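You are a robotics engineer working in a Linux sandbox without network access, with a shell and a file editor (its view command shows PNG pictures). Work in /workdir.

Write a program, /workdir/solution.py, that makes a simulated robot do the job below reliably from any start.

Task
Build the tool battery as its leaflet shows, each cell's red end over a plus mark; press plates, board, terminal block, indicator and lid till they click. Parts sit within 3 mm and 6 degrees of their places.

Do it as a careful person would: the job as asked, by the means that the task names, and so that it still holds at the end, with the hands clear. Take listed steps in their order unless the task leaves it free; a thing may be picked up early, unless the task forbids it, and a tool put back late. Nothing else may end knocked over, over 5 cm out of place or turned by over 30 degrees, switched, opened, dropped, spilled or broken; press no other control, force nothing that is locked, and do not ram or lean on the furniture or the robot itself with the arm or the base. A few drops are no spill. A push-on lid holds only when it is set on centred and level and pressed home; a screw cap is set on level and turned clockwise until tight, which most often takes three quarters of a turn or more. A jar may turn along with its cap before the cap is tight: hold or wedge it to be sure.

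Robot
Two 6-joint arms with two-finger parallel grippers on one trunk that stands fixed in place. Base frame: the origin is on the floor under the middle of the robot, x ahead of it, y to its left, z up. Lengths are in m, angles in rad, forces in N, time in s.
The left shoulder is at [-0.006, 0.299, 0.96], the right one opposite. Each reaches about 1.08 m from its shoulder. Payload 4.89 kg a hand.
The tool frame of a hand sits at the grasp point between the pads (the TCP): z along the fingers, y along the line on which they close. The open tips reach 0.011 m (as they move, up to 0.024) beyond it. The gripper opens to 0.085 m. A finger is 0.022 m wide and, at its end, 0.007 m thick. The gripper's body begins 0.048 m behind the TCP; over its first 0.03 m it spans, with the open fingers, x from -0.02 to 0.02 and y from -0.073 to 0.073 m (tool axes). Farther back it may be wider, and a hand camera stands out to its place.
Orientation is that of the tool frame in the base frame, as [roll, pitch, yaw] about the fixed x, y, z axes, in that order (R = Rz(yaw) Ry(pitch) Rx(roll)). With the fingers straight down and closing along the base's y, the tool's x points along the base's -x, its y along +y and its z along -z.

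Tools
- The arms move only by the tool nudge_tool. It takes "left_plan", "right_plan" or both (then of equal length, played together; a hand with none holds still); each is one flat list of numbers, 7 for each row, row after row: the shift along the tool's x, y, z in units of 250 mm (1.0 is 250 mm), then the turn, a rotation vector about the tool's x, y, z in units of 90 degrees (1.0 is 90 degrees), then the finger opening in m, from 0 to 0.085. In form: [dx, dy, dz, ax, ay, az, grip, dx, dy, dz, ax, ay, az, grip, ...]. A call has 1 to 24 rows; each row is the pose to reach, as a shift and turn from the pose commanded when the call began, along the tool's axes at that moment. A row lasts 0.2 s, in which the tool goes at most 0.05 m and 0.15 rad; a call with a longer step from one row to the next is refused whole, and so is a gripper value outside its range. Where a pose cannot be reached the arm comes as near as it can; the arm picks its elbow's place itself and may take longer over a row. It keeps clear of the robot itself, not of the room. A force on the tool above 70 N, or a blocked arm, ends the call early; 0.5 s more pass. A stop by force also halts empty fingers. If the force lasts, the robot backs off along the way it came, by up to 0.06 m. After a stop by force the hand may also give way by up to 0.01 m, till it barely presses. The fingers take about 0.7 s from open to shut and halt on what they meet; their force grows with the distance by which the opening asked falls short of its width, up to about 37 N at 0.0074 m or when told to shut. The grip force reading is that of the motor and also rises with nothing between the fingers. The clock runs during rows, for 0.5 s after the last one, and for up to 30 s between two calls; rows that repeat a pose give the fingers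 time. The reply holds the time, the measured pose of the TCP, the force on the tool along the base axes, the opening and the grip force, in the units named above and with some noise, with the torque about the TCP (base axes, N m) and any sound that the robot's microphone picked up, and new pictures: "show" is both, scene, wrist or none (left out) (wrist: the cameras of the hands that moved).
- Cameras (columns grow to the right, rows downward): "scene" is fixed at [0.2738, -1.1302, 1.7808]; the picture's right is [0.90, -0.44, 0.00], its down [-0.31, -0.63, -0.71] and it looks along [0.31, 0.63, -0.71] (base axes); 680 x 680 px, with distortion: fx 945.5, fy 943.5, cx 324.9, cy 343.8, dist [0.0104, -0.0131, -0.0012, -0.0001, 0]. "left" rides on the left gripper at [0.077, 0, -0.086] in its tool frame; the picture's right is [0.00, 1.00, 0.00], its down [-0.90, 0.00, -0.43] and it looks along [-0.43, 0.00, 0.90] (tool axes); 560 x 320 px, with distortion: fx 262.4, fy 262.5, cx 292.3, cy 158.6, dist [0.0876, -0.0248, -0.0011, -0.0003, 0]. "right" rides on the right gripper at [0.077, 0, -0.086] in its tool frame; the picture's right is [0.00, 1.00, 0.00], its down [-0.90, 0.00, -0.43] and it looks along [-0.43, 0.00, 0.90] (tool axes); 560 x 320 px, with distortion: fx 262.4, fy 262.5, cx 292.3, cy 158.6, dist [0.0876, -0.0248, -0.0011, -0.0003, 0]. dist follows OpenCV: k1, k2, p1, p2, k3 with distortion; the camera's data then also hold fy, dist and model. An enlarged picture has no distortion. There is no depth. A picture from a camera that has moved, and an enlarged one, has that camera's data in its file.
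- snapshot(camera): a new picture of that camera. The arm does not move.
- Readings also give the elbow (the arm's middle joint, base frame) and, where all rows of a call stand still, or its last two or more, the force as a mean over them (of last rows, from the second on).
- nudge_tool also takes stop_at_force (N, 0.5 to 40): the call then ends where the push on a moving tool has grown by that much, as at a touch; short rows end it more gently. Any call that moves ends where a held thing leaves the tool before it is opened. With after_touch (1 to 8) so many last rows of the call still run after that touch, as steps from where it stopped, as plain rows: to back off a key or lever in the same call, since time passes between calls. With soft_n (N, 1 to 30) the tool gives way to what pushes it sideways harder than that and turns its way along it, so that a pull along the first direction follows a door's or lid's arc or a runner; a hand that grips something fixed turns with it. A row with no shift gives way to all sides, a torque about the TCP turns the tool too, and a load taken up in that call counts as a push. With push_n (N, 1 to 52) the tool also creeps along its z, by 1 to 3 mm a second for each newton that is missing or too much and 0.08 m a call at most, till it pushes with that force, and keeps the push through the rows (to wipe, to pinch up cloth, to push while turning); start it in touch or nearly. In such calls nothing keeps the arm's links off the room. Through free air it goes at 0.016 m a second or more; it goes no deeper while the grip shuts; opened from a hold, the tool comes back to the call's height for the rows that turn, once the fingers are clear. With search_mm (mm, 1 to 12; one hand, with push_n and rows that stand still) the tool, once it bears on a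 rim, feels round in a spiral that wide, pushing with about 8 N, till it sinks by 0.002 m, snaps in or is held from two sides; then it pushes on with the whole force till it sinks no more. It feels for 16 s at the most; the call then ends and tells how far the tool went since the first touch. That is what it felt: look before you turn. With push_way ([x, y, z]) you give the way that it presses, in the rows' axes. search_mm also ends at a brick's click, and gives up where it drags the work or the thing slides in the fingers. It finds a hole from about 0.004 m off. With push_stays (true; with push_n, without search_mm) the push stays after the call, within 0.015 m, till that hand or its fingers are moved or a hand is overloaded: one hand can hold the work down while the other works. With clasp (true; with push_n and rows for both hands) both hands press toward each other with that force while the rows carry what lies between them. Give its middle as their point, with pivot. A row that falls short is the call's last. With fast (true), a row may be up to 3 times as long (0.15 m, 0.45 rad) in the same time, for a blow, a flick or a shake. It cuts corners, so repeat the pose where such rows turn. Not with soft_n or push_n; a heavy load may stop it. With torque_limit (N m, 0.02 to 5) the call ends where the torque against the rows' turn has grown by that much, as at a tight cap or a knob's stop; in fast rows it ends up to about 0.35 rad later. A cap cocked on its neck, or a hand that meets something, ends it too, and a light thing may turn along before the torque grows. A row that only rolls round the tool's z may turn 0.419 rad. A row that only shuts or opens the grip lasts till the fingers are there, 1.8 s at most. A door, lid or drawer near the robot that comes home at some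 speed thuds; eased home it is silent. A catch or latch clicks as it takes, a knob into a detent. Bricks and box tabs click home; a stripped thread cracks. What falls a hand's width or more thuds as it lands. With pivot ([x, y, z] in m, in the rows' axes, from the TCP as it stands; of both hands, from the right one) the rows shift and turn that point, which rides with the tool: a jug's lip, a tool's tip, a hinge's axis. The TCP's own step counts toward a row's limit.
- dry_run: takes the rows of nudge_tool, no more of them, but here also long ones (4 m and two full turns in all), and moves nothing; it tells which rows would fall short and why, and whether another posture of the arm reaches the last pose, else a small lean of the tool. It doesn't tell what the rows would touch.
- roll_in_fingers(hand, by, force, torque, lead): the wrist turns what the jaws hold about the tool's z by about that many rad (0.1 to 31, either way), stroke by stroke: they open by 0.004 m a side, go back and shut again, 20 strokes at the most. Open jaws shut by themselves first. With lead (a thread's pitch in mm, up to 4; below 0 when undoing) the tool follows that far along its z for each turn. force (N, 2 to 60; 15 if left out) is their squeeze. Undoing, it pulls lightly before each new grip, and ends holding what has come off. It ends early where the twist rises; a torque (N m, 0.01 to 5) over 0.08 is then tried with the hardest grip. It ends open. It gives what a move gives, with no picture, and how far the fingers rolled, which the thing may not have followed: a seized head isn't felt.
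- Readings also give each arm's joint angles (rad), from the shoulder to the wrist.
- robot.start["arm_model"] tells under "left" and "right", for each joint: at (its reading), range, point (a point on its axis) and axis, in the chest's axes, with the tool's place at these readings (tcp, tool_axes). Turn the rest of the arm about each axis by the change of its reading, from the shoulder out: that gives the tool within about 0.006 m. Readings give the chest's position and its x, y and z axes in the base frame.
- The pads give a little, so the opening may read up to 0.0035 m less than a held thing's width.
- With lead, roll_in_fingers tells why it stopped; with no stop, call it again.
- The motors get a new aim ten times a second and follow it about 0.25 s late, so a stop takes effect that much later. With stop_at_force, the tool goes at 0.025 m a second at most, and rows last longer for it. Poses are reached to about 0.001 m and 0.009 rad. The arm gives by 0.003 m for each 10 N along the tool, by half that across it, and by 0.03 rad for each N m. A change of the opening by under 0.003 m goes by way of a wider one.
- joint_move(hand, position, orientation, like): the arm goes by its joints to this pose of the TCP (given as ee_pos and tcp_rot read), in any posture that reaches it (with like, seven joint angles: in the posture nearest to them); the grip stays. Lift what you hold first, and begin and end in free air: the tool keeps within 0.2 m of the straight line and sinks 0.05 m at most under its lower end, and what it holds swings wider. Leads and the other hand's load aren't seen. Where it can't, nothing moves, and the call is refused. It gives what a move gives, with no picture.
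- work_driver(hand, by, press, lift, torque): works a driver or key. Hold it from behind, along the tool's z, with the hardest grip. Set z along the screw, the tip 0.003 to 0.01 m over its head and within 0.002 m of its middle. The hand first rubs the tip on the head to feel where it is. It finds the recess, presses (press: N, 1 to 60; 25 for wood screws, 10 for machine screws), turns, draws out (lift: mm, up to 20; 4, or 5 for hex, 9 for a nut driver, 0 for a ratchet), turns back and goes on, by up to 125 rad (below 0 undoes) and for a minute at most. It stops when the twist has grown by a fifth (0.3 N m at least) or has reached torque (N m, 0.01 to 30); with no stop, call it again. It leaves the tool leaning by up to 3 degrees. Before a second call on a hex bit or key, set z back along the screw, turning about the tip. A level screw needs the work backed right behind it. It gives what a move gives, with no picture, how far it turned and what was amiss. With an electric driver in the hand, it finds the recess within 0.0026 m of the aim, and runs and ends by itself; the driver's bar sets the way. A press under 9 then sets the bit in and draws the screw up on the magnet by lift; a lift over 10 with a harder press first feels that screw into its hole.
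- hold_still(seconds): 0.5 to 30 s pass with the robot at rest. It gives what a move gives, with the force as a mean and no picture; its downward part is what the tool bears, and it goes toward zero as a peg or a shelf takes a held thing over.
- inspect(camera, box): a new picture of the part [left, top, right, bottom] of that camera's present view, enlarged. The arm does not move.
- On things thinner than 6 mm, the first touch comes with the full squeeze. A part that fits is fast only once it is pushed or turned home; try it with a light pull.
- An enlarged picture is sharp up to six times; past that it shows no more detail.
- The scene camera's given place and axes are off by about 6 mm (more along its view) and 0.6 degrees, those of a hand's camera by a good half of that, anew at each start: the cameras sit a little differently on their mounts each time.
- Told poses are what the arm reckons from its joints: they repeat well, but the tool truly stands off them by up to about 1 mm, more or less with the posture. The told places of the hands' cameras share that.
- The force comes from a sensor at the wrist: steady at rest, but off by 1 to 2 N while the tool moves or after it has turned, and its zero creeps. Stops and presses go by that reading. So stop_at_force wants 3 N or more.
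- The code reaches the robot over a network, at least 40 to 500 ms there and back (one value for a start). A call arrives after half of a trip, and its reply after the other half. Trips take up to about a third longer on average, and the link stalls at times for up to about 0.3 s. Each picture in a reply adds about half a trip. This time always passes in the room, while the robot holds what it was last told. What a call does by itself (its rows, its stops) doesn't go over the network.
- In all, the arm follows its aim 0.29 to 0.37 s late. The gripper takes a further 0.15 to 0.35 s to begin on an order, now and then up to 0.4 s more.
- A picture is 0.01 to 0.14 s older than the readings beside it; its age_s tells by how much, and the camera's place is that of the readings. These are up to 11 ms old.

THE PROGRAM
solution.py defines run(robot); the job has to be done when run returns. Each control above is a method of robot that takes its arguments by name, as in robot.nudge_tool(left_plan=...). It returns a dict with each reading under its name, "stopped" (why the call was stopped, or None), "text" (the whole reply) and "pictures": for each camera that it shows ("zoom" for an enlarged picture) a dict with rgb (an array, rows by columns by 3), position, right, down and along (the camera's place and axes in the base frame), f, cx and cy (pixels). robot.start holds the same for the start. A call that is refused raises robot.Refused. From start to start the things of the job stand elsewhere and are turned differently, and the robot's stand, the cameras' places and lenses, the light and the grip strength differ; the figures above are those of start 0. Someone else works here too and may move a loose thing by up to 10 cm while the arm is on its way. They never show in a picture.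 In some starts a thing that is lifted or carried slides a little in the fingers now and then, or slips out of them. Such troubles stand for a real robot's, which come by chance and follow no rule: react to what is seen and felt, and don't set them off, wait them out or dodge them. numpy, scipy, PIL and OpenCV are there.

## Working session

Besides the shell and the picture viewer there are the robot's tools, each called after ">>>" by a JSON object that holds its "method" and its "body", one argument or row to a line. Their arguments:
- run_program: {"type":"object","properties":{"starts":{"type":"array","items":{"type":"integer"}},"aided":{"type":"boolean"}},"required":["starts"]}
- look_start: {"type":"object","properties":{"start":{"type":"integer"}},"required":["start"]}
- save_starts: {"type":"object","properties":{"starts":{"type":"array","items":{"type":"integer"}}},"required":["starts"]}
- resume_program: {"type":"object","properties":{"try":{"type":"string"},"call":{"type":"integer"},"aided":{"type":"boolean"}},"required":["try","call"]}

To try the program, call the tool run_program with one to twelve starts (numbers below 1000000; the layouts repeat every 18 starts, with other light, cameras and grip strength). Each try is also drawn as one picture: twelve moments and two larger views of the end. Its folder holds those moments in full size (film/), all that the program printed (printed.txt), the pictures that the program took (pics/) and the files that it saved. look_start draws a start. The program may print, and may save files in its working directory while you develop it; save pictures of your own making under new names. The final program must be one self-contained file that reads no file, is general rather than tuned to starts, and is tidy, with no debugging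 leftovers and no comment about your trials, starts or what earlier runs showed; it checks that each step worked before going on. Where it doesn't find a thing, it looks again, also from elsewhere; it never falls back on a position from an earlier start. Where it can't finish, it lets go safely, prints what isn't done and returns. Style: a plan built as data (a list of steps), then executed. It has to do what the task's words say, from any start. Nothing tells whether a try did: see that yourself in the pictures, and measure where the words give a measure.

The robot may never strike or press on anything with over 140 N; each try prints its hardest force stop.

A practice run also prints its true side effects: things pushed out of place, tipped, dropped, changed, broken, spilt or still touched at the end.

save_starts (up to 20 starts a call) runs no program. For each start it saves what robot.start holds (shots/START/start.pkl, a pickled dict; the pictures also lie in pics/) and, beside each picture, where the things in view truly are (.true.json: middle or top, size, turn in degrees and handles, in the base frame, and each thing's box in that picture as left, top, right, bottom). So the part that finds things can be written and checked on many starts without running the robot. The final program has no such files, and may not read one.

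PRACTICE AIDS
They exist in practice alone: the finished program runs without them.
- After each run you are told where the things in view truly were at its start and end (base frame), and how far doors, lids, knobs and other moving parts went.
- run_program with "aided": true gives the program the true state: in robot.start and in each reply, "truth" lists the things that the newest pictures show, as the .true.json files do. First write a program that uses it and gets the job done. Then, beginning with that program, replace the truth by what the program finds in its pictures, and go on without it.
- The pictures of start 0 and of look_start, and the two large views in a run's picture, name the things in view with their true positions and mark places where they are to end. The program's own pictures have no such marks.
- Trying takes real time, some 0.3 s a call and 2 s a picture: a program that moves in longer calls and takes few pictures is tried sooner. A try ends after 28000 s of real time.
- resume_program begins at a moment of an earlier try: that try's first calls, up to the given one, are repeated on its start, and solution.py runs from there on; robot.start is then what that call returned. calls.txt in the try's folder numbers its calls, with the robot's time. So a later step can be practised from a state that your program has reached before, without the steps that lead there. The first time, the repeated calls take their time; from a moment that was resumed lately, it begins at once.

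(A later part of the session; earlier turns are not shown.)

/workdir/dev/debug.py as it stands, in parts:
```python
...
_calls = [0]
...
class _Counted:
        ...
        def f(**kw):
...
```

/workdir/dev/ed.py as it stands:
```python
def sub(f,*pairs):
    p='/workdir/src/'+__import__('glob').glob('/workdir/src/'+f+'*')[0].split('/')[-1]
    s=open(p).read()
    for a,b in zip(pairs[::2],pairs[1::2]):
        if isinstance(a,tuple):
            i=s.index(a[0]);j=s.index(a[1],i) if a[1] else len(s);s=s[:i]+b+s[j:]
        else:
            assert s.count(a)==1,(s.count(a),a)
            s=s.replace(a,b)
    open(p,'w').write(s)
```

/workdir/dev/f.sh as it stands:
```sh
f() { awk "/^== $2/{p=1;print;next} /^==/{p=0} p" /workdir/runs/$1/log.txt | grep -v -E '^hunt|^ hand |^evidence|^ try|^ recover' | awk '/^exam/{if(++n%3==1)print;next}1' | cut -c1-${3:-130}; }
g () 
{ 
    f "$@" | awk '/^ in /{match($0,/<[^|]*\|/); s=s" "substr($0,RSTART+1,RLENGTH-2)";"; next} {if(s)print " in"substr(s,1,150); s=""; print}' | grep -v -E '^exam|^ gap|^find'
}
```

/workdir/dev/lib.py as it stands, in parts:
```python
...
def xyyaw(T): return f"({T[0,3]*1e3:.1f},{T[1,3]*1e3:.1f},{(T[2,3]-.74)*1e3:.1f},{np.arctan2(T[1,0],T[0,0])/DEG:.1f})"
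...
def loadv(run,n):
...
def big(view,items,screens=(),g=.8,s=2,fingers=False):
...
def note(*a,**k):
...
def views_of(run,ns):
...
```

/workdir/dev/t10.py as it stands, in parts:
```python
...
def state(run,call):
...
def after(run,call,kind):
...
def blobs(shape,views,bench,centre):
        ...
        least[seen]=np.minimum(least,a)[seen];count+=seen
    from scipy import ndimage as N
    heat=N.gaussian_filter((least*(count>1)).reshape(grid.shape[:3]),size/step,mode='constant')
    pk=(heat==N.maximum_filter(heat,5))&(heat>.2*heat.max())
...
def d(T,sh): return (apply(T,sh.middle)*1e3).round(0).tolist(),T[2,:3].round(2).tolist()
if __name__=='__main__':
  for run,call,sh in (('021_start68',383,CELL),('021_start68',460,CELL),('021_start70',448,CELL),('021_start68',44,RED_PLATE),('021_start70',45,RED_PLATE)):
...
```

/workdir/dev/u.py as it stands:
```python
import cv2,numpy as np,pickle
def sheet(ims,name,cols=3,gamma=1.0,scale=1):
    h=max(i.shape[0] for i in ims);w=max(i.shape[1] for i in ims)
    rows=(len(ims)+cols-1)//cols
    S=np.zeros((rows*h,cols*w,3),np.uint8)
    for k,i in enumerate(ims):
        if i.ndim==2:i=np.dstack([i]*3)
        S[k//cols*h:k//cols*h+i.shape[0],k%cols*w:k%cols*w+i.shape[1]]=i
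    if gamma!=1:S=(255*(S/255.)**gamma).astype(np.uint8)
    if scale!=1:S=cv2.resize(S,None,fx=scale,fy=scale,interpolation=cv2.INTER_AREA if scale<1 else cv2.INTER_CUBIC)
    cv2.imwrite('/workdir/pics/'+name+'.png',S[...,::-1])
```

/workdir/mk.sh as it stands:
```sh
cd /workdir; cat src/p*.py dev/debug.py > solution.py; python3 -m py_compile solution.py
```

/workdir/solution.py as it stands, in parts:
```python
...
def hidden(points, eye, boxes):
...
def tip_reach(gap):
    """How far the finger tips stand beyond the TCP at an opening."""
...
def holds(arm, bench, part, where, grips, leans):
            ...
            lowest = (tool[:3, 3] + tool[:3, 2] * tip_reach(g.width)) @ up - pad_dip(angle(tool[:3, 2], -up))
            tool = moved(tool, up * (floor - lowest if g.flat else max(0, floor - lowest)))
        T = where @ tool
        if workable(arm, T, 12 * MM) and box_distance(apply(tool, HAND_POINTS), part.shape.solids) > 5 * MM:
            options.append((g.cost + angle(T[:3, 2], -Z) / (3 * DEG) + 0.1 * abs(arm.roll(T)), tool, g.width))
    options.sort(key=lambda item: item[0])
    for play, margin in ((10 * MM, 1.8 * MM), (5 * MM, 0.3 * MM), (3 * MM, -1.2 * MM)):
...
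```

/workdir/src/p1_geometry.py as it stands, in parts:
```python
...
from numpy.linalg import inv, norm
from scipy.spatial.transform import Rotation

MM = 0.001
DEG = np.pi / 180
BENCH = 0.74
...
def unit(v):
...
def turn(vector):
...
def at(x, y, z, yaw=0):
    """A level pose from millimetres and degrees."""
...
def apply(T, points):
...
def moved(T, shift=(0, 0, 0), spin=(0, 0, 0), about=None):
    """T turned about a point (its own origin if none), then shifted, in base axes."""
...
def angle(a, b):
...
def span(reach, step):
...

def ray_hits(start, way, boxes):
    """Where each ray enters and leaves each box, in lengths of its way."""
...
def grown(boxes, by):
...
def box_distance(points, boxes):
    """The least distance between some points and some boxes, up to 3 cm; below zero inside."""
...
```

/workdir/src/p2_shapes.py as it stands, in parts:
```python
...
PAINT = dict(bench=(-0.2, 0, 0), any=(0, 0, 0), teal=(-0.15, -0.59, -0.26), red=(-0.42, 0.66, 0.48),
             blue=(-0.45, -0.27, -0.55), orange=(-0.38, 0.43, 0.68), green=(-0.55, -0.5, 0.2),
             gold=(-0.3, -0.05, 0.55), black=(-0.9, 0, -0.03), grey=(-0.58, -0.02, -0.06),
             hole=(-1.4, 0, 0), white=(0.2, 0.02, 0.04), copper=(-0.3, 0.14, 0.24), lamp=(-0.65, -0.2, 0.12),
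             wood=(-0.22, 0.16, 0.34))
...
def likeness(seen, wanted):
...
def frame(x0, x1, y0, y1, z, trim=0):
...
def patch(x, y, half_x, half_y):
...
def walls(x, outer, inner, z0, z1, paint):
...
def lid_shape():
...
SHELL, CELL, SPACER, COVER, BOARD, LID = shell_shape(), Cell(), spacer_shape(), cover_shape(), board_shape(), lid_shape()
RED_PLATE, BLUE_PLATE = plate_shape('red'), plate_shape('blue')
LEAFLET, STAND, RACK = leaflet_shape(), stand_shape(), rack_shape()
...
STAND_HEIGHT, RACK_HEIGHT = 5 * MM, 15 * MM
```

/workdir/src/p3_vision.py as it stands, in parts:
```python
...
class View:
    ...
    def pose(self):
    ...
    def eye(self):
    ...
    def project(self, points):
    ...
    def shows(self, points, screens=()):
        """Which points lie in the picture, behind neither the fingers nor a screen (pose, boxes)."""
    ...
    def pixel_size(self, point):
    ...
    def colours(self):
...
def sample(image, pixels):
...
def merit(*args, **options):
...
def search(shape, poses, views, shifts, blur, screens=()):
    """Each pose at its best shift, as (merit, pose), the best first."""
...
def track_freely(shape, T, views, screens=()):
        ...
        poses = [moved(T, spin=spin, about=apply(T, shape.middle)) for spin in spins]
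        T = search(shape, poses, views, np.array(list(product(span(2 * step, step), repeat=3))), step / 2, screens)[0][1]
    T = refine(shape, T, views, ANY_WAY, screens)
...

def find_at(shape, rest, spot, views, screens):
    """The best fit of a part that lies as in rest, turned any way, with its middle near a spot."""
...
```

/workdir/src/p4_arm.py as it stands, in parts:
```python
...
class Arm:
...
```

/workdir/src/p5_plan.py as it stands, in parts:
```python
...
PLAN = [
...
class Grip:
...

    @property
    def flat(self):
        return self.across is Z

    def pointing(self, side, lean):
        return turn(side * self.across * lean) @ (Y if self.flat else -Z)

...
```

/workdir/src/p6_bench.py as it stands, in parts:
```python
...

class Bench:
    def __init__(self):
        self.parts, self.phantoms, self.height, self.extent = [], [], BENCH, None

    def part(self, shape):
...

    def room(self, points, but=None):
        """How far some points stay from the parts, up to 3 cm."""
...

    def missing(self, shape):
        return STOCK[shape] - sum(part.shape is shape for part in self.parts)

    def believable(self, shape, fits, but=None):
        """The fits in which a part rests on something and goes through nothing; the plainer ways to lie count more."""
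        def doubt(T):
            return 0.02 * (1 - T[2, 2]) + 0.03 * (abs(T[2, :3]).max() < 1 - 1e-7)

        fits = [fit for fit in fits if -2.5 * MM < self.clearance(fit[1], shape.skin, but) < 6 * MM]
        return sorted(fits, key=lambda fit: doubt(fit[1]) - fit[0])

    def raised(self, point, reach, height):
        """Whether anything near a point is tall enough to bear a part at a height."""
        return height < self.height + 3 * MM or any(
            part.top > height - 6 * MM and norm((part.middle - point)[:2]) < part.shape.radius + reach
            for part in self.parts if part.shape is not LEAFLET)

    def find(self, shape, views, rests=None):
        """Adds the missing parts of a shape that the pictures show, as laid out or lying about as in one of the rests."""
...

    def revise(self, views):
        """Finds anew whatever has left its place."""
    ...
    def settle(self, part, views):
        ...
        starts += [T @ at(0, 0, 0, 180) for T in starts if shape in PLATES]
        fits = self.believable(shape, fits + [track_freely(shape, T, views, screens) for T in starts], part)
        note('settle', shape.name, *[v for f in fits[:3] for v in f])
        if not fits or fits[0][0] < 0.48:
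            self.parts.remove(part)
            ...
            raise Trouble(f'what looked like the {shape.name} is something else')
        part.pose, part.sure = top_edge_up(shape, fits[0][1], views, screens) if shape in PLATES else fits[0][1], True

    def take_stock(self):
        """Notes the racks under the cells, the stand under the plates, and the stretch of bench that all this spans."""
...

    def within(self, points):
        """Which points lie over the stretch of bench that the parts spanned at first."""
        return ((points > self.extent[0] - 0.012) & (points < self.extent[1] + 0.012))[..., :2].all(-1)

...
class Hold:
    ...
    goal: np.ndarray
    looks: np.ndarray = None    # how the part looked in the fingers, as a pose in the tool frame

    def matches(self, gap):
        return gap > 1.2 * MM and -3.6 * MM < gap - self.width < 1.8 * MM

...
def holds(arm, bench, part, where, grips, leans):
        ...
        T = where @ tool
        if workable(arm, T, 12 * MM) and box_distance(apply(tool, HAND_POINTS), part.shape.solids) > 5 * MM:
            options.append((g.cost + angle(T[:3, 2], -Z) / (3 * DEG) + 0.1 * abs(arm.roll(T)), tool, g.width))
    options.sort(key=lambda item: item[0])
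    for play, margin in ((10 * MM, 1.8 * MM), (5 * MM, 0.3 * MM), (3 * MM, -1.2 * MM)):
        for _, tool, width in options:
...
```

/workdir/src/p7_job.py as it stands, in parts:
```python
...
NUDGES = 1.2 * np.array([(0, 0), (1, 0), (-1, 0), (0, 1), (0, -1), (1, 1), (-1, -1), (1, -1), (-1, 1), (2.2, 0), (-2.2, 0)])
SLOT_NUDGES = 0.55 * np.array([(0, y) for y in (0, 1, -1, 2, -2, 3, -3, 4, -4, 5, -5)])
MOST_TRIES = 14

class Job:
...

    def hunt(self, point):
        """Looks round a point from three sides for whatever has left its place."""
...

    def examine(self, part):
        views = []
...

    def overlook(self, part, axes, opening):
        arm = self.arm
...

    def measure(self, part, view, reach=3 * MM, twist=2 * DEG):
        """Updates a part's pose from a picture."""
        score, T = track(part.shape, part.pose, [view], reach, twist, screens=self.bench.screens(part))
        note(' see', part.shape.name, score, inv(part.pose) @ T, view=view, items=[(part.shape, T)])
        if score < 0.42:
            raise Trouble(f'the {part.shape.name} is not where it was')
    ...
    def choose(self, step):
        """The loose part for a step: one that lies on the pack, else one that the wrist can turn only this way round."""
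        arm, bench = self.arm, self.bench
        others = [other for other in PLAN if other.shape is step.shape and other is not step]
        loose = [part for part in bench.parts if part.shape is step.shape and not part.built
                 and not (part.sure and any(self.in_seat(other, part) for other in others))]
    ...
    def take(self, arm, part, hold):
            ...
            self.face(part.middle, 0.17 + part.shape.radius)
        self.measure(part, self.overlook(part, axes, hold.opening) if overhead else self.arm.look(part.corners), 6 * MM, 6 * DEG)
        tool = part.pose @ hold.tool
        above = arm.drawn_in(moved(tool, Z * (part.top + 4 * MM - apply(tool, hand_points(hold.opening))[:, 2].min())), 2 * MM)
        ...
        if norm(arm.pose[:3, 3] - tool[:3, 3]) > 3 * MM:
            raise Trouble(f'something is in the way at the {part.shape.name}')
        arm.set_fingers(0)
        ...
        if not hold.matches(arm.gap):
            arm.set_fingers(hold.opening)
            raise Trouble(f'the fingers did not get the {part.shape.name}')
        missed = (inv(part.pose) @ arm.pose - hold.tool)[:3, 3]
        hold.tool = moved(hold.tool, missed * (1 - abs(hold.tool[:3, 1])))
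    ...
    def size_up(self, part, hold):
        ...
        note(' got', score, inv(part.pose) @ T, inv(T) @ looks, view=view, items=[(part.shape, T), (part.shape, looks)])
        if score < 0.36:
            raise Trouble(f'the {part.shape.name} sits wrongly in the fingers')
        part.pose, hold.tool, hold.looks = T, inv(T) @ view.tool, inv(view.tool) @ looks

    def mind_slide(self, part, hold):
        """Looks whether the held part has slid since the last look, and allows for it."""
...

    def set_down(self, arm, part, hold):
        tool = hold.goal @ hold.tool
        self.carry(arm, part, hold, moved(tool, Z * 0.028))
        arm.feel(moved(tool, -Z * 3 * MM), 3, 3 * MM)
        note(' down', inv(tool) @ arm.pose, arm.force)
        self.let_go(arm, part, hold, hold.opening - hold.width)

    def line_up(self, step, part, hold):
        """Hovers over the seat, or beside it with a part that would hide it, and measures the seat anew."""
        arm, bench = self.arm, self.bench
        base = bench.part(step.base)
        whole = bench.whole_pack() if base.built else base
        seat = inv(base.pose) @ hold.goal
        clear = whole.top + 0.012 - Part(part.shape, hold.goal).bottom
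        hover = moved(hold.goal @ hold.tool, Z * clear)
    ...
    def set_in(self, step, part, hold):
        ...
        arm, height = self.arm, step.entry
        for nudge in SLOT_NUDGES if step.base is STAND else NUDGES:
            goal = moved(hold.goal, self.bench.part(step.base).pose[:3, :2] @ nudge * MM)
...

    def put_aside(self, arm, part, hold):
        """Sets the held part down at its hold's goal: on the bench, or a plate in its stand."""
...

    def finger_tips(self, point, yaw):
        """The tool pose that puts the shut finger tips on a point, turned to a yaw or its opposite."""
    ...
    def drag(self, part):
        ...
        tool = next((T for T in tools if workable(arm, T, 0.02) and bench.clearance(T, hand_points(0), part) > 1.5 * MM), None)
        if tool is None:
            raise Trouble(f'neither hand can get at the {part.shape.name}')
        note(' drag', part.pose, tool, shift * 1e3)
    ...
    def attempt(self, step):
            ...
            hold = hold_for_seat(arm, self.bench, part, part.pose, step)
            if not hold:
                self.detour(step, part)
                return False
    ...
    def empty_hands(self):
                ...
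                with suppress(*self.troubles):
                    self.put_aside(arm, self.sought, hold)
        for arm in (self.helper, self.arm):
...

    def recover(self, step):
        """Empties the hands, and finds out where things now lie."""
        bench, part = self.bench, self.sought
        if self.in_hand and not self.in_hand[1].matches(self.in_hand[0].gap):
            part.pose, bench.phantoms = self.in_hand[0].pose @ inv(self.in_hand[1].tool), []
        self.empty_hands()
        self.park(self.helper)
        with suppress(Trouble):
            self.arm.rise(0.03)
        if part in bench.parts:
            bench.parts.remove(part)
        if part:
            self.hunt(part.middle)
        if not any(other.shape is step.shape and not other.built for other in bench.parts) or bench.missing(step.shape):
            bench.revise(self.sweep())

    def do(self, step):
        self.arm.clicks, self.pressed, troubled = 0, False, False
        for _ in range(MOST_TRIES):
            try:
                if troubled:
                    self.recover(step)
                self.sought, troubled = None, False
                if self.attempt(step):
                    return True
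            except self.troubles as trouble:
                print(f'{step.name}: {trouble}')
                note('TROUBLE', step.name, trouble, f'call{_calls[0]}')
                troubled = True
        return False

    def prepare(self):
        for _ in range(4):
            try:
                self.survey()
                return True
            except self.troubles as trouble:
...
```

```bash
cd /workdir && cp -r src src_bak_ctx3 && cd dev && cat lib.py && python3 - <<'E'
from ed import sub
sub('p3', '''def find_at(shape, rest,''', '''def paint_clouds(key, floor, views, screens, twins):
    """Points over the bench where two or more pictures show a paint, the likeliest first; twins are known to bear it."""
    step = 4 * MM
    grid = bench_grid(step, floor)[:, :, None] + np.arange(2 * MM, 0.09, step)[:, None] * Z
    points = grid.reshape(-1, 3)
    alike = [sample(likeness(view.colours(), np.array(PAINT[key])), view.project(grid.reshape(len(grid), -1, 3))).ravel()
             for view in views]
    least, count = np.ones(len(points)), np.zeros(len(points))
    for view, shown in zip(views, alike):
        seen = sum(alike) > 0.6
        seen[seen] = view.shows(points[seen], screens)
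        beyond = view.eye + 2 * (points[seen] - view.eye)
        least[seen] = np.minimum(least[seen], shown[seen]) * np.where(view.shows(beyond, twins), 1, 0.6)
        count += seen
    heat = ndimage.gaussian_filter((least * (count > 1)).reshape(grid.shape[:3]), 2, mode='constant')
    peaks = (heat == ndimage.maximum_filter(heat, 5)) & (heat > max(0.2 * heat.max(), 0.01))
    return grid[peaks][np.argsort(-heat[peaks])]


def find_tilted_cell(spot, views, screens):
    """The best fits of a cell that lies at any slope near a spot."""
    poses = [pose(spot, turn(Z * yaw * DEG) @ turn(Y * slope * DEG)) for slope in span(66, 22) for yaw in range(0, 360, 15)]
    rough = search(CELL, poses, views, cube(12 * MM, 4 * MM), 2.8 * MM, screens)
    return [track_freely(CELL, T, views, screens) for _, T in rough[:3]]


def find_at(shape, rest,''',
'np.array(list(product(span(2 * step, step), repeat=3)))', 'cube(2 * step, step)')
sub('p1', 'from scipy.spatial', 'from scipy import ndimage\nfrom scipy.spatial',
'''def ray_hits(''', '''def cube(reach, step):
    return np.array(list(product(span(reach, step), repeat=3)))


def ray_hits(''')
sub('p6', ('    def room(self', '    def missing('), '''    def others(self, but):
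        return [part for part in self.parts if part is not but]

    def room(self, points, but=None):
        return room_among(self.others(but), points)

    def clearance(self, T, points, but=None):
        """How far some points that ride with T stay from the parts and the bench, which they may come nearer to."""
        points = apply(T, points)
        return min(points[:, 2].min() - self.height + 1.5 * MM, self.room(points, but))

''',
'''class Bench:''', '''def room_among(parts, points):
    """How far some points stay from the parts, up to 3 cm."""
    low, high = points.min(0) - 0.03, points.max(0) + 0.03
    near = [part for part in parts
            if part.shape is LEAFLET or np.maximum(low - part.middle, part.middle - high).max() < part.shape.radius]
    return min([0.03] + [box_distance(apply(inv(part.pose), points), part.shape.bulk) for part in near])


class Bench:''',
('    def believable(', '    def raised('), '''    def believable(self, shape, fits, but=None):
        """The fits, the best first, marked down where a part would lie oddly, float or go through something."""
        solid = [part for part in self.others(but) if part.sure]

        def doubt(T):
            skin = apply(T, shape.skin)
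            gap = min(skin[:, 2].min() - self.height, room_among(solid, skin)) / MM
            tilted = abs(T[2, :3]).max() < 1 - 1e-7
            return 0.02 * (1 - T[2, 2]) + 0.03 * tilted + np.interp(gap, (-9, -2, 5, 12), (0.2, 0, 0, 0.15))

        return sorted(((score - doubt(T), T) for score, T in fits), key=lambda fit: -fit[0])

''',
('    def find(self', '    def revise('), '''    def spots(self, shape, height, views):
        """Where the pictures suggest a part of a shape that isn't known yet."""
        size = min(np.sort(shape.size)[1] / 2.2, shape.radius / 3)
        return [spot for spot in likely_spots(shape.key, size, height, views, self.screens())
                if self.extent is None or self.within(spot, 0.15)]

    def find(self, shape, views, rests=None):
        """Adds the missing parts of a shape that the pictures show, as laid out or lying about as in one of the rests."""
        wanted, screens, found = self.missing(shape), self.screens(), []
        if not wanted:
            return

        def unknown(T):
            known = [part for part in self.parts + self.phantoms if part.shape is shape or part.sure and part.shape in BLOCKS]
            return all(norm(apply(T, shape.middle) - part.middle) > 0.012 for part in known)

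        for rest in rests or [moved(laid_out(shape), Z * self.height)]:
            model = Part(shape, rest)
            spots = self.spots(shape, model.middle[2], views)[:wanted + 8]
            if rests and model.bottom > self.height + 3 * MM:
                spots = [spot for spot in spots if self.raised(spot, shape.radius / 2, model.bottom)][:wanted + 2]
            for spot in spots:
                score, T = find_at(shape, rest, spot, views, screens)
                found += [(score, T)] * unknown(T)
                if wanted == 1 and score > 0.64 and unknown(T):
                    break
        found.sort(key=lambda fit: -fit[0])
        if rests:
            found += [track_freely(shape, T, views, screens) for _, T in found[:wanted + 3]]
            if shape is CELL:
                twins = [(part.pose, grown(CELL.bulk, 2 * MM)) for part in self.parts if part.shape is CELL]
                for spot in paint_clouds(CELL.key, self.height, views, screens, twins)[:wanted + 1]:
                    found += find_tilted_cell(spot, views, screens)
            found = self.believable(shape, found)
            if found: note('find', shape.name, *[v for f in found[:2] for v in f])
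        for score, T in found:
            if self.missing(shape) and score > 0.43 and unknown(T):
                self.parts.append(Part(shape, T, sure=score > 0.56 and not rests and shape not in PLATES))

''',
'''        return height < self.height + 3 * MM or any(
            part.top > height - 6 * MM and norm((part.middle - point)[:2]) < part.shape.radius + reach
            for part in self.parts if part.shape is not LEAFLET)''',
'''        return any(part.top > height - 6 * MM and norm((part.middle - point)[:2]) < part.shape.radius + reach
                   for part in self.parts if part.shape is not LEAFLET)''',
'''        fits = self.believable(shape, fits + [track_freely(shape, T, views, screens) for T in starts], part)
''', '''        fits += [track_freely(shape, T, views, screens) for T in starts]
        if shape is CELL:
            fits += find_tilted_cell(part.middle, views, screens)
        fits = self.believable(shape, fits, part)
''',
'if not fits or fits[0][0] < 0.48:', 'if fits[0][0] < 0.46:',
'''    def within(self, points):''', '''    def within(self, points, margin=0.012):''',
'self.extent[0] - 0.012) & (points < self.extent[1] + 0.012)', 'self.extent[0] - margin) & (points < self.extent[1] + margin)')
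E
cd .. && sh mk.sh; ls runs/021_start*/state*.pkl | wc -l; grep -c TROUBLE runs/021_start*/log.txt
```

```text
import glob,pickle,time,sys
exec(''.join(open(f).read() for f in sorted(glob.glob('/workdir/src/p*.py'))))
from u import sheet
def overlay(view,items,screens=(),g=.8):
    im=(255*(view.rgb/255.)**g).astype(np.uint8)
    for k,(sh,T) in enumerate(items):
        P=visible_outline(sh,T,view,screens)[0]
        if len(P):
            for u,v in np.round(view.project(apply(T,P))).astype(int): im[v,u]=[(255,255,0),(255,0,255),(0,255,255)][k%3]
    return im
def load5(s):
    V,tr=pickle.load(open(f'/workdir/runs/005_start{s}/views.pkl','rb'));cam=Camera()
    S=[View(v['pic'],cam,v['T'],.085) for v in V if v['name']=='survey'];C=[View(v['pic'],cam,v['T'],.085) for v in V if v['name']=='shell']
    cam.balance(S);return cam,S,C,tr
def xyyaw(T): return f"({T[0,3]*1e3:.1f},{T[1,3]*1e3:.1f},{(T[2,3]-.74)*1e3:.1f},{np.arctan2(T[1,0],T[0,0])/DEG:.1f})"
SH={s.name:s for s in (SHELL,CELL,SPACER,COVER,BOARD,LID,RED_PLATE,BLUE_PLATE,LEAFLET,STAND,RACK,CATCH,INDICATOR,TERMINAL)}
def loadv(run,n):
    d,png,err,bc,items=pickle.load(open(glob.glob(f'/workdir/runs/{run}*/v{n}.pkl')[0],'rb'))
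    cam=Camera();cam.error=err;cam.bench_colour=bc
    v=View.__new__(View);v.__dict__.update(d);v.camera=cam;v.rgb=cv2.imdecode(png,1);v.maps={}
    v.soft=cv2.GaussianBlur(np.sqrt(v.rgb.astype(np.float32)+5),(0,0),.8)
    return v,[(SH[s] if isinstance(s,str) else Pack([(SH[m],P) for m,P in s]),T) for s,T in items]
def big(view,items,screens=(),g=.8,s=2,fingers=False):
    im=cv2.resize((255*(view.rgb/255.)**g).astype(np.uint8),None,fx=s,fy=s,interpolation=cv2.INTER_CUBIC)
    def dot(px,c):
        for u,v in np.round((px+.5)*s-.5).astype(int):
            if 0<=u<im.shape[1] and 0<=v<im.shape[0]: im[v,u]=c
    for k,(sh,T) in enumerate(items):
        P=visible_outline(sh,T,view,screens)[0]
        if len(P): dot(view.project(apply(T,P)),[(255,255,0),(255,0,255),(0,255,255)][k%3])
    if fingers:
        for b in view.fingers:
            c=view.project(apply(view.tool,np.array(list(product(*b)))))
            for i in range(8):
                for j in (1,2,4):
                    if not i&j: cv2.line(im,tuple(np.round(c[i]*s).astype(int)),tuple(np.round(c[i|j]*s).astype(int)),(0,255,0),1)
    return im

def note(*a,**k):
    if VERBOSE: print(*[('%.2f'%v if isinstance(v,(float,np.floating)) else xyyaw(v) if isinstance(v,np.ndarray) and v.shape==(4,4) else v) for v in a],end='; ')
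VERBOSE=True
def views_of(run,ns):
    L=[loadv(run,n) for n in ns]
    return [v for v,_ in L],L[0][1]
127
runs/021_start67/log.txt:8
runs/021_start68/log.txt:15
runs/021_start69/log.txt:8
runs/021_start70/log.txt:14
runs/021_start71/log.txt:7
runs/021_start74/log.txt:9
```

```bash
cd /workdir/dev && nproc && python3 - <<'E'
from ed import sub
sub('p6','''            self.find(shape, views, [rest for z in heights for rest in rests_of(shape, self.height + z * MM)[:3]])
''','''            rests = [rest for z in heights for rest in rests_of(shape, self.height + z * MM)[:3]]
            self.find(shape, views, rests + [moved(T, Z * self.height) for T in STAND_SEATS[::4] if shape in PLATES])
''')
E
cat > t12.py <<'E'
import lib
from t10 import *
lib.VERBOSE=False
from multiprocessing import Pool
def one(a):
    run,call=a
    job,b,S=state(run,call);sh=job.sought.shape;b.parts.remove(job.sought);V,_=after(run,call,'hunt');t=time.time();n=len(b.parts);old=list(b.parts)
    b.revise(V);new=[p for p in b.parts if p not in old]
    s=f"{run[-2:]} {call} {sh.name} {time.time()-t:.0f}s "+' '.join(f"{p.shape.name}{d(p.pose,p.shape)} {merit(p.shape,p.pose,V,screens=b.screens(p))[0]:.2f}" for p in new)
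    p=next((p for p in new if p.shape is sh),None)
    if p is None: return s,np.zeros((160,160,3),np.uint8)
    v=max(V,key=lambda v:v.shows(p.corners).sum());im=big(v,[(sh,p.pose)],s=2);c=(v.project(p.middle)*2).astype(int);r=int(1.5*sh.radius/v.pixel_size(p.middle)*2)
    im=cv2.getRectSubPix(im,(2*r,2*r),(float(c[0]),float(c[1])));im=cv2.resize(im,(160,160),interpolation=cv2.INTER_AREA);cv2.putText(im,f'{run[-2:]}:{call}',(2,12),0,.4,(255,255,0))
    return s.replace(', ',' '),im
if __name__=='__main__':
    A=[(f.split('/')[-2],int(c)) for f in sorted(glob.glob(f'/workdir/runs/{sys.argv[1]}*/log.txt')) for c in re.findall(r'DEV DROP call(\d+)',open(f).read())]
    cv2.setNumThreads(1)
    O=Pool(4).map(one,A)
    for s,_ in O: print(s)
    I=[i for _,i in O];I+=[0*I[0]]*(-len(I)%7)
    cv2.imwrite('/workdir/pics/sv.png',np.vstack([np.hstack(I[k:k+7]) for k in range(0,len(I),7)])[...,::-1])
E
OMP_NUM_THREADS=1 timeout 560 python3 t12.py 021
```

```text
2
67 45 red plate 89s red plate([830.0 -63.0 742.0] [0.0 -0.99 -0.1]) 0.80
68 44 red plate 93s red plate([742.0 -36.0 742.0] [0.0 -1.0 0.0]) 0.59
68 340 blue plate 102s blue plate([817.0 -124.0 759.0] [0.0 0.0 1.0]) 0.70
68 383 cell 73s cell([778.0 -304.0 771.0] [0.65 0.0 0.76]) 0.73
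68 460 cell 83s cell([683.0 -489.0 773.0] [0.0 0.0 1.0]) 0.70
69 45 red plate 143s red plate([811.0 -144.0 742.0] [0.0 -1.0 0.0]) 0.61 indicator([785.0 -145.0 745.0] [-1.0 0.0 0.0]) 0.54
70 45 red plate 92s red plate([788.0 -132.0 758.0] [0.27 -0.96 0.04]) 0.65
70 349 blue plate 114s blue plate([841.0 -124.0 758.0] [0.0 -1.0 0.02]) 0.79
70 448 cell 74s cell([681.0 21.0 773.0] [0.0 0.0 1.0]) 0.65
71 44 red plate 73s red plate([745.0 21.0 742.0] [0.0 -1.0 0.0]) 0.63
74 45 red plate 41s red plate([800.0 -65.0 742.0] [0.0 -1.0 0.0]) 0.64
```

View /workdir/pics/sv.png

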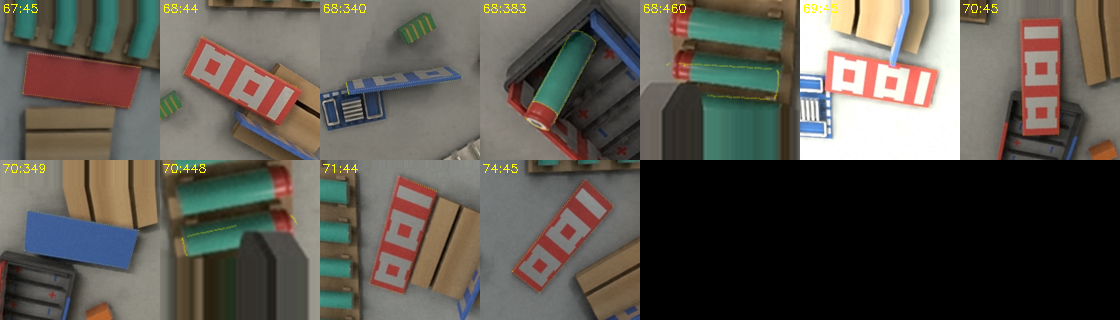

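```bash
cd /workdir/dev && python3 - <<'E'
from ed import sub
sub('p6','''                spots = [spot for spot in spots if self.raised(spot, shape.radius / 2, model.bottom)][:wanted + 2]
''','''                spots = [spot for spot in spots if self.raised(spot, shape.radius / 2, model.bottom)
                         and sum(view.shows(spot[None])[0] for view in views) > 1][:wanted + 2]
''',
'''        part.pose, part.sure = top_edge_up(shape, fits[0][1], views, screens) if shape in PLATES else fits[0][1], True
''','''        part.pose, part.sure = top_edge_up(shape, fits[0][1], views, screens) if shape in PLATES else fits[0][1], True
        self.parts = [other for other in self.parts if other.sure or room_among([part], other.skin) > MM]
''',
'''    @property
    def top(self):''','''    @property
    def skin(self):
        return apply(self.pose, self.shape.skin)

    @property
    def top(self):''',
'''        self.parts, self.phantoms, self.height, self.extent = [], [], BENCH, None
''','''        self.parts, self.height, self.extent = [], BENCH, None
        self.phantoms = []    # what was taken for a part and was none
        self.blocked = []     # tool poses from which a grip has failed
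''',
'''    def missing(self''','''    def is_blocked(self, T):
        return any(norm((T - P)[:3, 3]) < 8 * MM and angle(T[:3, 2], P[:3, 2]) < 10 * DEG and abs(T[:3, 1] @ P[:3, 1]) > 0.98
                   for P in self.blocked)

    def wedged(self, part):
        """Whether a cell lies aslant between the plates, where it jams if it is pulled straight up."""
        return part.shape is CELL and 0.2 < abs(part.pose[2, 0]) < 0.7 and norm((part.middle - self.part(SHELL).middle)[:2]) < 0.06

    def missing(self''',
'''        if workable(arm, T, 12 * MM) and box_distance(apply(tool, HAND_POINTS), part.shape.solids) > 5 * MM:
''','''        if workable(arm, T, 12 * MM) and not bench.is_blocked(T) \\
                and box_distance(apply(tool, HAND_POINTS), part.shape.solids) > 5 * MM:
''',
'''(3 * MM, -1.2 * MM)):''','''(3 * MM, -1.2 * MM if part.shape is CELL else -0.2 * MM)):''')
sub('p7',
'MOST_TRIES = 14','MOST_STAGES, MOST_TROUBLES = 30, 14',
('    def examine(', '    def overlook('), '''    def circle(self, part):
        """Close pictures of a part from three sides."""
        views = []
        for yaw in (-125, 0, 125):
            self.face(part.middle, 0.17 + part.shape.radius, yaw, 60)
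            views.append(self.arm.look(part.middle + (part.shape.radius + 0.01) * np.vstack([np.eye(3), -np.eye(3)])))
        return views

    def examine(self, part):
        views = self.circle(part)
        try: self.bench.settle(part, views)
        finally:
            for view in views: note('exam', view=view, items=[(part.shape, part.pose)])

''',
'''    def measure(self, part, view, reach=3 * MM, twist=2 * DEG):
        """Updates a part's pose from a picture."""
        score, T = track(part.shape, part.pose, [view], reach, twist, screens=self.bench.screens(part))
        note(' see', part.shape.name, score, inv(part.pose) @ T, view=view, items=[(part.shape, T)])
''','''    def measure(self, part, *views, reach=3 * MM, twist=2 * DEG):
        """Updates a part's pose from pictures."""
        score, T = track(part.shape, part.pose, views, reach, twist, screens=self.bench.screens(part))
        note(' see', part.shape.name, score, inv(part.pose) @ T, view=views[0], items=[(part.shape, T)])
''',
'''        self.measure(part, self.overlook(part, axes, hold.opening) if overhead else self.arm.look(part.corners), 6 * MM, 6 * DEG)
''','''        view = self.overlook(part, axes, hold.opening) if overhead else self.arm.look(part.corners)
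        self.measure(part, view, reach=6 * MM, twist=6 * DEG)
''',
'''            raise Trouble(f'something is in the way''','''            self.bench.blocked.append(tool)
            raise Trouble(f'something is in the way''',
'''            arm.set_fingers(hold.opening)
            raise Trouble(f'the fingers did not''','''            arm.set_fingers(hold.opening)
            self.bench.blocked.append(tool)
            raise Trouble(f'the fingers did not''',
('    def set_down(', '    def line_up('), '''    def set_down(self, arm, part, hold):
        """Sets the held part down at its hold's goal; a plate has to find its slot in the stand."""
        self.carry(arm, part, hold, moved(hold.goal @ hold.tool, Z * 0.028))
        slotted = self.bench.in_stand(part.shape, hold.goal)
        for nudge in SLOT_NUDGES:
            tool = hold.goal @ at(0, nudge, 0) @ hold.tool
            arm.arrive(moved(tool, Z * 0.015))
            arm.feel(moved(tool, -Z * 3 * MM), 3, 3 * MM)
            note(' down', nudge, moved(np.eye(4), (arm.pose - tool)[:3, 3]), arm.force)
            if not slotted or arm.pose[2, 3] - tool[2, 3] < 5 * MM:
                return self.let_go(arm, part, hold, hold.opening - hold.width)
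        raise Trouble(f'the {part.shape.name} does not go into its stand')

''',
'SLOT_NUDGES = 0.55 * np.array([(0, y) for y in (0, 1, -1, 2, -2, 3, -3, 4, -4, 5, -5)])','SLOT_NUDGES = sorted(span(3.6, 0.6), key=abs)',
'''        base = bench.part(step.base)
        whole = bench.whole_pack() if base.built else base
''','''        base, whole = bench.part(step.base), bench.whole_pack()
''',
'for nudge in SLOT_NUDGES if step.base is STAND else NUDGES:','for nudge in NUDGES:',
('    def put_aside(', '    def finger_tips('), '''    def steepen(self, arm, part):
        """Raises the upper end of a held cell."""
        up = part.pose[:3, 0] * np.sign(part.pose[2, 0])
        turns = [moved(arm.aim, spin=unit(np.cross(up, Z)) * a * DEG, about=part.middle - up * 0.028) for a in (6, 12, 18)]
        arm.move(*turns, rest=1)

    def detour(self, step, part):
        """Moves a part that can't be set in as it lies to a better place, with whichever arm can."""
        bench = self.bench
        if part.shape in PLATES:
            self.measure(bench.part(STAND), *self.circle(bench.part(STAND)), reach=0.012, twist=8 * DEG)
        for arm in (self.arm, self.helper):
            hold = hold_for_detour(arm, self.arm, bench, part, step)
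            if hold:
                note(' bring', arm.side, part.pose, hold.tool, hold.goal)
                tipped, wedged = part.pose[2, 2] < 0.99, bench.wedged(part)
                self.take(arm, part, hold)
                if wedged:
                    self.steepen(arm, part)
                self.set_down(arm, part, hold)
                part.sure = not tipped
                return self.park(self.helper)
        self.drag(part)

''',
'''        arm, bench = self.arm, self.bench
        skin = apply(part.pose, part.shape.skin)
''','''        arm, bench, skin = self.arm, self.bench, part.skin
''',
'''            if not hold:
                self.detour''','''            if not hold or self.bench.wedged(part):
                self.detour''',
'self.put_aside(arm, self.sought, hold)','self.set_down(arm, self.sought, hold)',
('    def recover(', '    def prepare('), '''    def recover(self, step):
        """Empties the hands, and finds out where things now lie."""
        bench, part = self.bench, self.sought
        points = [part.middle] if part else []
        if self.in_hand:
            arm, hold, origin = self.in_hand
            points = [origin[:3, 3]]
            if not hold.matches(arm.gap):
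                points, bench.phantoms = [arm.pose[:3, 3], bench.part(SHELL).middle, origin[:3, 3]], []
        self.empty_hands()
        self.park(self.helper)
        with suppress(Trouble):
            self.arm.rise(0.03)
        bench.parts = bench.others(part)
        self.seek(step.shape, points)

    def do(self, step):
        """Works at a step until it is done; tells whether it is."""
        self.arm.clicks, self.pressed, self.bench.blocked = 0, False, []
        troubles, troubled = 0, False
        for _ in range(MOST_STAGES):
            try:
                if troubled:
                    self.recover(step)
                self.sought, troubled = None, False
                if self.attempt(step):
                    return True
            except self.troubles as trouble:
                print(f'{step.name}: {trouble}')
                note('TROUBLE', step.name, trouble, f'call{_calls[0]}')
                troubles, troubled = troubles + 1, True
                if troubles == MOST_TROUBLES:
                    break
        return False

''',
'''    def circle(self''','''    def seek(self, shape, points):
        """Looks round some points, then over the whole bench and wherever that gives a hint, until a part is found."""
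        bench = self.bench

        def places():
            yield from points
            views = self.sweep()
            bench.revise(views)
            yield from bench.spots(shape, bench.height + 0.015, views)[:2] if bench.missing(shape) else ()

        for point in places():
            self.hunt(point)
            if not bench.missing(shape):
                return
        if bench.missing(shape):
            bench.phantoms = []

    def circle(self''',
'''        if tool is None:
            raise''','''        bench.blocked = []
        if tool is None:
            raise''',
('        if score < 0.36:\n            raise Trouble(f\'the {part.shape.name} sits wrongly', '    def mind_slide'),
'''        if score < 0.36:
            T = looks = part.pose
        part.pose, hold.tool, hold.looks, hold.merit = T, inv(T) @ view.tool, inv(view.tool) @ looks, score

''',
'''        if score < 0.36:
            raise Trouble(f'the {part.shape.name} has slid too far in the fingers')
        slid = gain > 0.12
''','''        if score < min(0.36, hold.merit - 0.15):
            raise Trouble(f'the {part.shape.name} has slid too far in the fingers')
        slid = gain > 0.12 and score > 0.36
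''')
sub('p6','''in the tool frame

''','''in the tool frame
    merit: float = 0            # and how well it was seen there

''')
E
cd ..; sh mk.sh; grep -h ' got ' runs/017*/log.txt runs/016*/log.txt | awk '{print $2}' | sort -n | head -8 | tr '\n' ' '; grep -h -E '^ (hand|slid) ' runs/017*/log.txt runs/016*/log.txt | awk '{print $2}' | sort -n | head -12 | tr '\n' ' '; grep -h TROUBLE runs/017*/log.txt runs/016*/log.txt | sed -e 's/call.*//' | cut -c9-90 | sort | uniq -c | sort -rn | head -30
```

```text
.24 .25 .27 .40 .47 .47 .48 .49 .49 .50 .50 .50 .50 .50 .50 .51 .51 .51 .51 .51      13 spacer neither hand can get at the spacer 
     11 lid no lid is in sight 
      3 upper cell 3 the upper cell 3 is not in its seat 
      3 red plate the red plate sits wrongly in the fingers 
      2 upper cell 3 something is in the way at the cell 
      2 red plate the red plate does not go in 
      2 lid what looked like the lid is something else 
      2 indicator the fingers did not get the indicator 
      1 upper cell 1 the held thing left the tool 
      1 spacer the right arm fell short 
      1 red plate what looked like the red plate is something else 
      1 red plate something is in the way at the red plate 
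      1 lower cell 3 the held thing left the tool 
      1 lid the lid does not go in 
      1 lid the held thing left the tool 
      1 indicator the held thing left the tool 
      1 indicator no indicator is in sight 
      1 indicator neither hand can get at the indicator 
      1 catch the fingers did not get the catch 
      1 board the fingers did not get the board 
      1 blue plate the held thing left the tool 
      1 blue plate the blue plate has not clicked 
```

```bash
cd /workdir/dev && python3 - <<'E'
from ed import sub
sub('p7',('    def hunt(', '    def circle('), '''    def hunt(self, shape, point):
        """Looks round a point from three sides for whatever has left its place; tells whether a shape's parts are all known."""
        views = [self.wide_view(*point[:2], 0.36, yaw, slope) for yaw, slope in ((-80, 68), (0, 75), (80, 68))]
        self.bench.revise(views)
        for view in views: note('hunt', view=view, items=[(p.shape, p.pose) for p in self.bench.parts])
        return not self.bench.missing(shape)

    def seek(self, shape, points):
        """Looks for a part round some points, then over the whole bench, then wherever that gives a hint."""
        bench = self.bench
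        if not any(self.hunt(shape, point) for point in points):
            views = self.sweep()
            bench.revise(views)
            hints = bench.spots(shape, bench.height + 0.015, views)[:2]
            if bench.missing(shape) and not any(self.hunt(shape, point) for point in hints):
                bench.phantoms = []

''',
'''            points = [origin[:3, 3]]
            if not hold.matches(arm.gap):
                points, bench.phantoms = [arm.pose[:3, 3], bench.part(SHELL).middle, origin[:3, 3]], []
''','''            points = [bench.part(SHELL).middle, origin[:3, 3]]
            if not hold.matches(arm.gap):
                points, bench.phantoms = [arm.pose[:3, 3], *points], []
''',
'''            self.measure(bench.part(STAND), *self.circle(bench.part(STAND)), reach=0.012, twist=8 * DEG)
''','''            with suppress(Trouble):
                self.measure(bench.part(STAND), *self.circle(bench.part(STAND)), reach=0.012, twist=8 * DEG)
''')
sub('p6','''    def missing(self''','''    def in_stand(self, shape, T):
        return shape in PLATES and abs(T[2, 1]) < 0.1 and abs(Part(shape, T).bottom - self.height - STAND_HEIGHT) < 2 * MM

    def missing(self''')
E
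cd ..; sh mk.sh; . dev/f.sh; awk '/^== lid/{p=1} p' runs/017_start55/log.txt | grep -E '^(hunt|exam|TROUBLE)' | head -24 | cut -c1-70 | tr '\n' ';'
```

```text
(no output)
```

```bash
cd /workdir/dev && python3 - <<'E'
from lib import *
I=[loadv('017_start55',n)[0].rgb for n in (179,180,181,185,186,187)]
print([i.shape for i in I])
I=[cv2.resize(i,(440,260),interpolation=cv2.INTER_AREA) for i in I]
cv2.imwrite('/workdir/pics/sv.png',np.vstack([np.hstack(I[:3]),np.hstack(I[3:])])[...,::-1])
E
```

```text
[(318, 560, 3), (318, 560, 3), (318, 560, 3), (318, 560, 3), (318, 560, 3), (318, 560, 3)]
```

View /workdir/pics/sv.png

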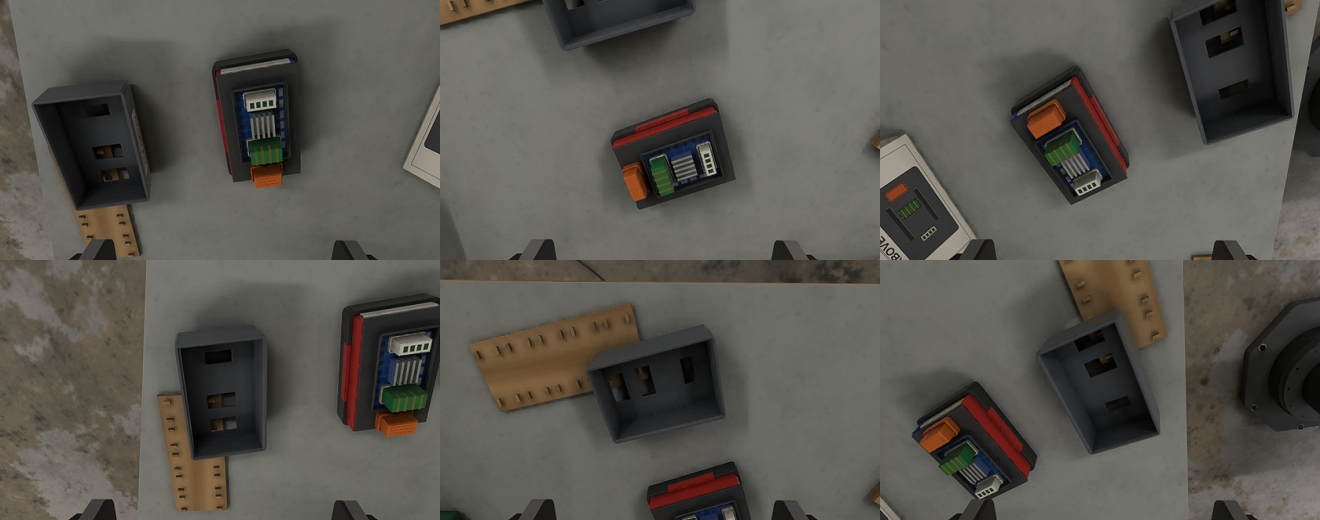

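```bash
cd /workdir/dev && python3 - <<'E'
from ed import sub
sub('p2',('def lid_shape','    for y in (-22.2'),'''def lid_shape():
    boxes = walls(0, (61, 42), (58, 39), 0, 41, 'grey') + [(-60, 60, -41, 41, 40, 42.8, 'grey')]
    boxes += walls(0, (58, 39), (57.9, 38.9), 0.5, 40, 'black') + [(-58, 58, -39, 39, 39.9, 40, 'black')]
    lines = frame(-61, 61, -41.9, 41.9, 41, 4) + frame(-61, 61, -41.9, 41.9, 0, 4) + frame(-58, 58, -39, 39, 0, 2)
    for hole in (patch(-33, 0, 6.25, 14.25), patch(15, 0, 8.25, 16.2), patch(45, 0, 8.35, 15.4)):
        boxes.append((*hole, 42.8, 42.9, 'hole'))
        lines += frame(*hole, 42.8) + frame(*hole, 40)
''')
sub('p6','''    spins = (X, Y, -X, -Y, 2 * X) if shape in BLOCKS else (X, -X) if shape in PLATES else ()
    poses = [pose(axes=turn(spin * 90 * DEG)) for spin in (0 * X, *spins)]
''','''    spins = {CELL: (), RED_PLATE: (X, -X), BLUE_PLATE: (X, -X), SPACER: (2 * X,), COVER: (2 * X,), BOARD: (2 * X,)}
    poses = [pose(axes=turn(spin * 90 * DEG)) for spin in (0 * X, *spins.get(shape, (X, Y, -X, -Y, 2 * X)))]
''','self.height + z * MM)[:3]]','self.height + z * MM)[:3 if z else 6]]')
sub('p5','''[grip(5, y, 44.2, X, 59, 5) for y in (-15, 15)],''','''[grip(5, y, 44.2, X, 59, 5) for y in (-15, 15)]
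    + [grip(x, y, 14, Y, 3, 9 + abs(x) / 10) for x in (0, -20, 20) for y in (-40.5, 40.5)],''')
E
cat > t13.py <<'E'
from lib import *
V,items=views_of('017_start55',[179,180,181]);W,_=views_of('017_start55',[185,186,187])
b=Bench();b.parts=[Part(s,T,True,s in STOCK and s is not LEAFLET) for s,T in items if s is not LID];b.height=b.part(SHELL).pose[2,3];b.extent=np.array([[.6,-.7,0],[1.05,.15,1]])
t=time.time();b.revise(V);print(time.time()-t);p=b.part(LID);print(p.pose[2].round(2));b.settle(p,W);print(p.pose[2].round(2),time.time()-t)
class R:pass
r=R();r.start=pickle.load(open('/workdir/shots/1/start.pkl','rb'));r.Refused=KeyError;job=Job(r)
for k in range(3):
    if hold_for_seat(job.arm,b,p,p.pose,PLAN[-1]): print('seat');break
    h=hold_for_detour(job.arm,job.arm,b,p,PLAN[-1]);print(h and ((h.tool[:3,3]*1e3).round(),h.tool[:3,2].round(2),h.width,xyyaw(h.goal),h.goal[2,:3].round(2)),time.time()-t);p.pose=h.goal
E
python3 t13.py
```

```text
find lid 0.64 (674.1,-380.3,55.3,-75.7) 0.56 (670.0,-381.1,53.1,-76.1); 95.63637661933899
[-0.    0.12 -0.99  0.8 ]
settle lid 0.63 (675.4,-379.9,54.5,-75.7) 0.62 (675.8,-379.6,53.6,-75.8) 0.54 (676.4,-379.7,53.1,-75.8); [ 0.    0.14 -0.99  0.79] 110.15789103507996
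(array([ 1.,  0., 24.]), array([-0.,  0.,  1.]), 0.05, '(709.0,-298.0,53.1,105.0)', array([ 0.,  0., -1.])) 121.83763194084167
(array([-14.,   0.,  30.]), array([0.69, 0.  , 0.72]), 0.05, '(701.4,-322.9,61.1,15.0)', array([-1.,  0.,  0.])) 128.3594672679901
(array([-14.,   0.,  65.]), array([ 0.69,  0.  , -0.72]), 0.05, '(709.0,-298.0,0.1,105.0)', array([0., 0., 1.])) 129.70442271232605
```

```bash
cd /workdir/dev && python3 - <<'E'
from ed import sub
sub('p6','''            tool = moved(tool, up * (floor - lowest if g.flat else max(0, floor - lowest)))
''','''            tool = moved(tool, up * (floor - lowest if g.flat else max(0, floor - lowest)))
            fingers = np.outer((1, -1), Y * (g.width / 2 + 4 * MM)) + Z * tip_reach(g.width)
            if hidden(apply(tool, fingers), apply(tool, -Z), part.shape.solids).any():
                continue
''')
E
sed -i 's/^t=time.time();b.revise(V).*/t=time.time();p=Part(LID,pose([.6754,-.3799,.7945],turn(Z*-75.7*DEG)@turn(X*172*DEG)));b.parts.append(p)/' t13.py; python3 t13.py; cd ..; sh mk.sh; cat dev/drops.py >> solution.py; cat >> solution.py <<'E'
_DROP = lambda name: 0 if 'plate' in name else .2 if 'cell' in name else .6
E
```

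```text
(array([-17.,  40.,   2.]), array([0.69, 0.  , 0.72]), 0.003, '(710.4,-358.9,61.1,15.0)', array([-1.,  0.,  0.])) 5.601218223571777
(array([ 4.,  0., 65.]), array([ 0.69,  0.  , -0.72]), 0.05, '(709.0,-298.0,0.1,105.0)', array([0., 0., 1.])) 6.850699424743652
seat
```

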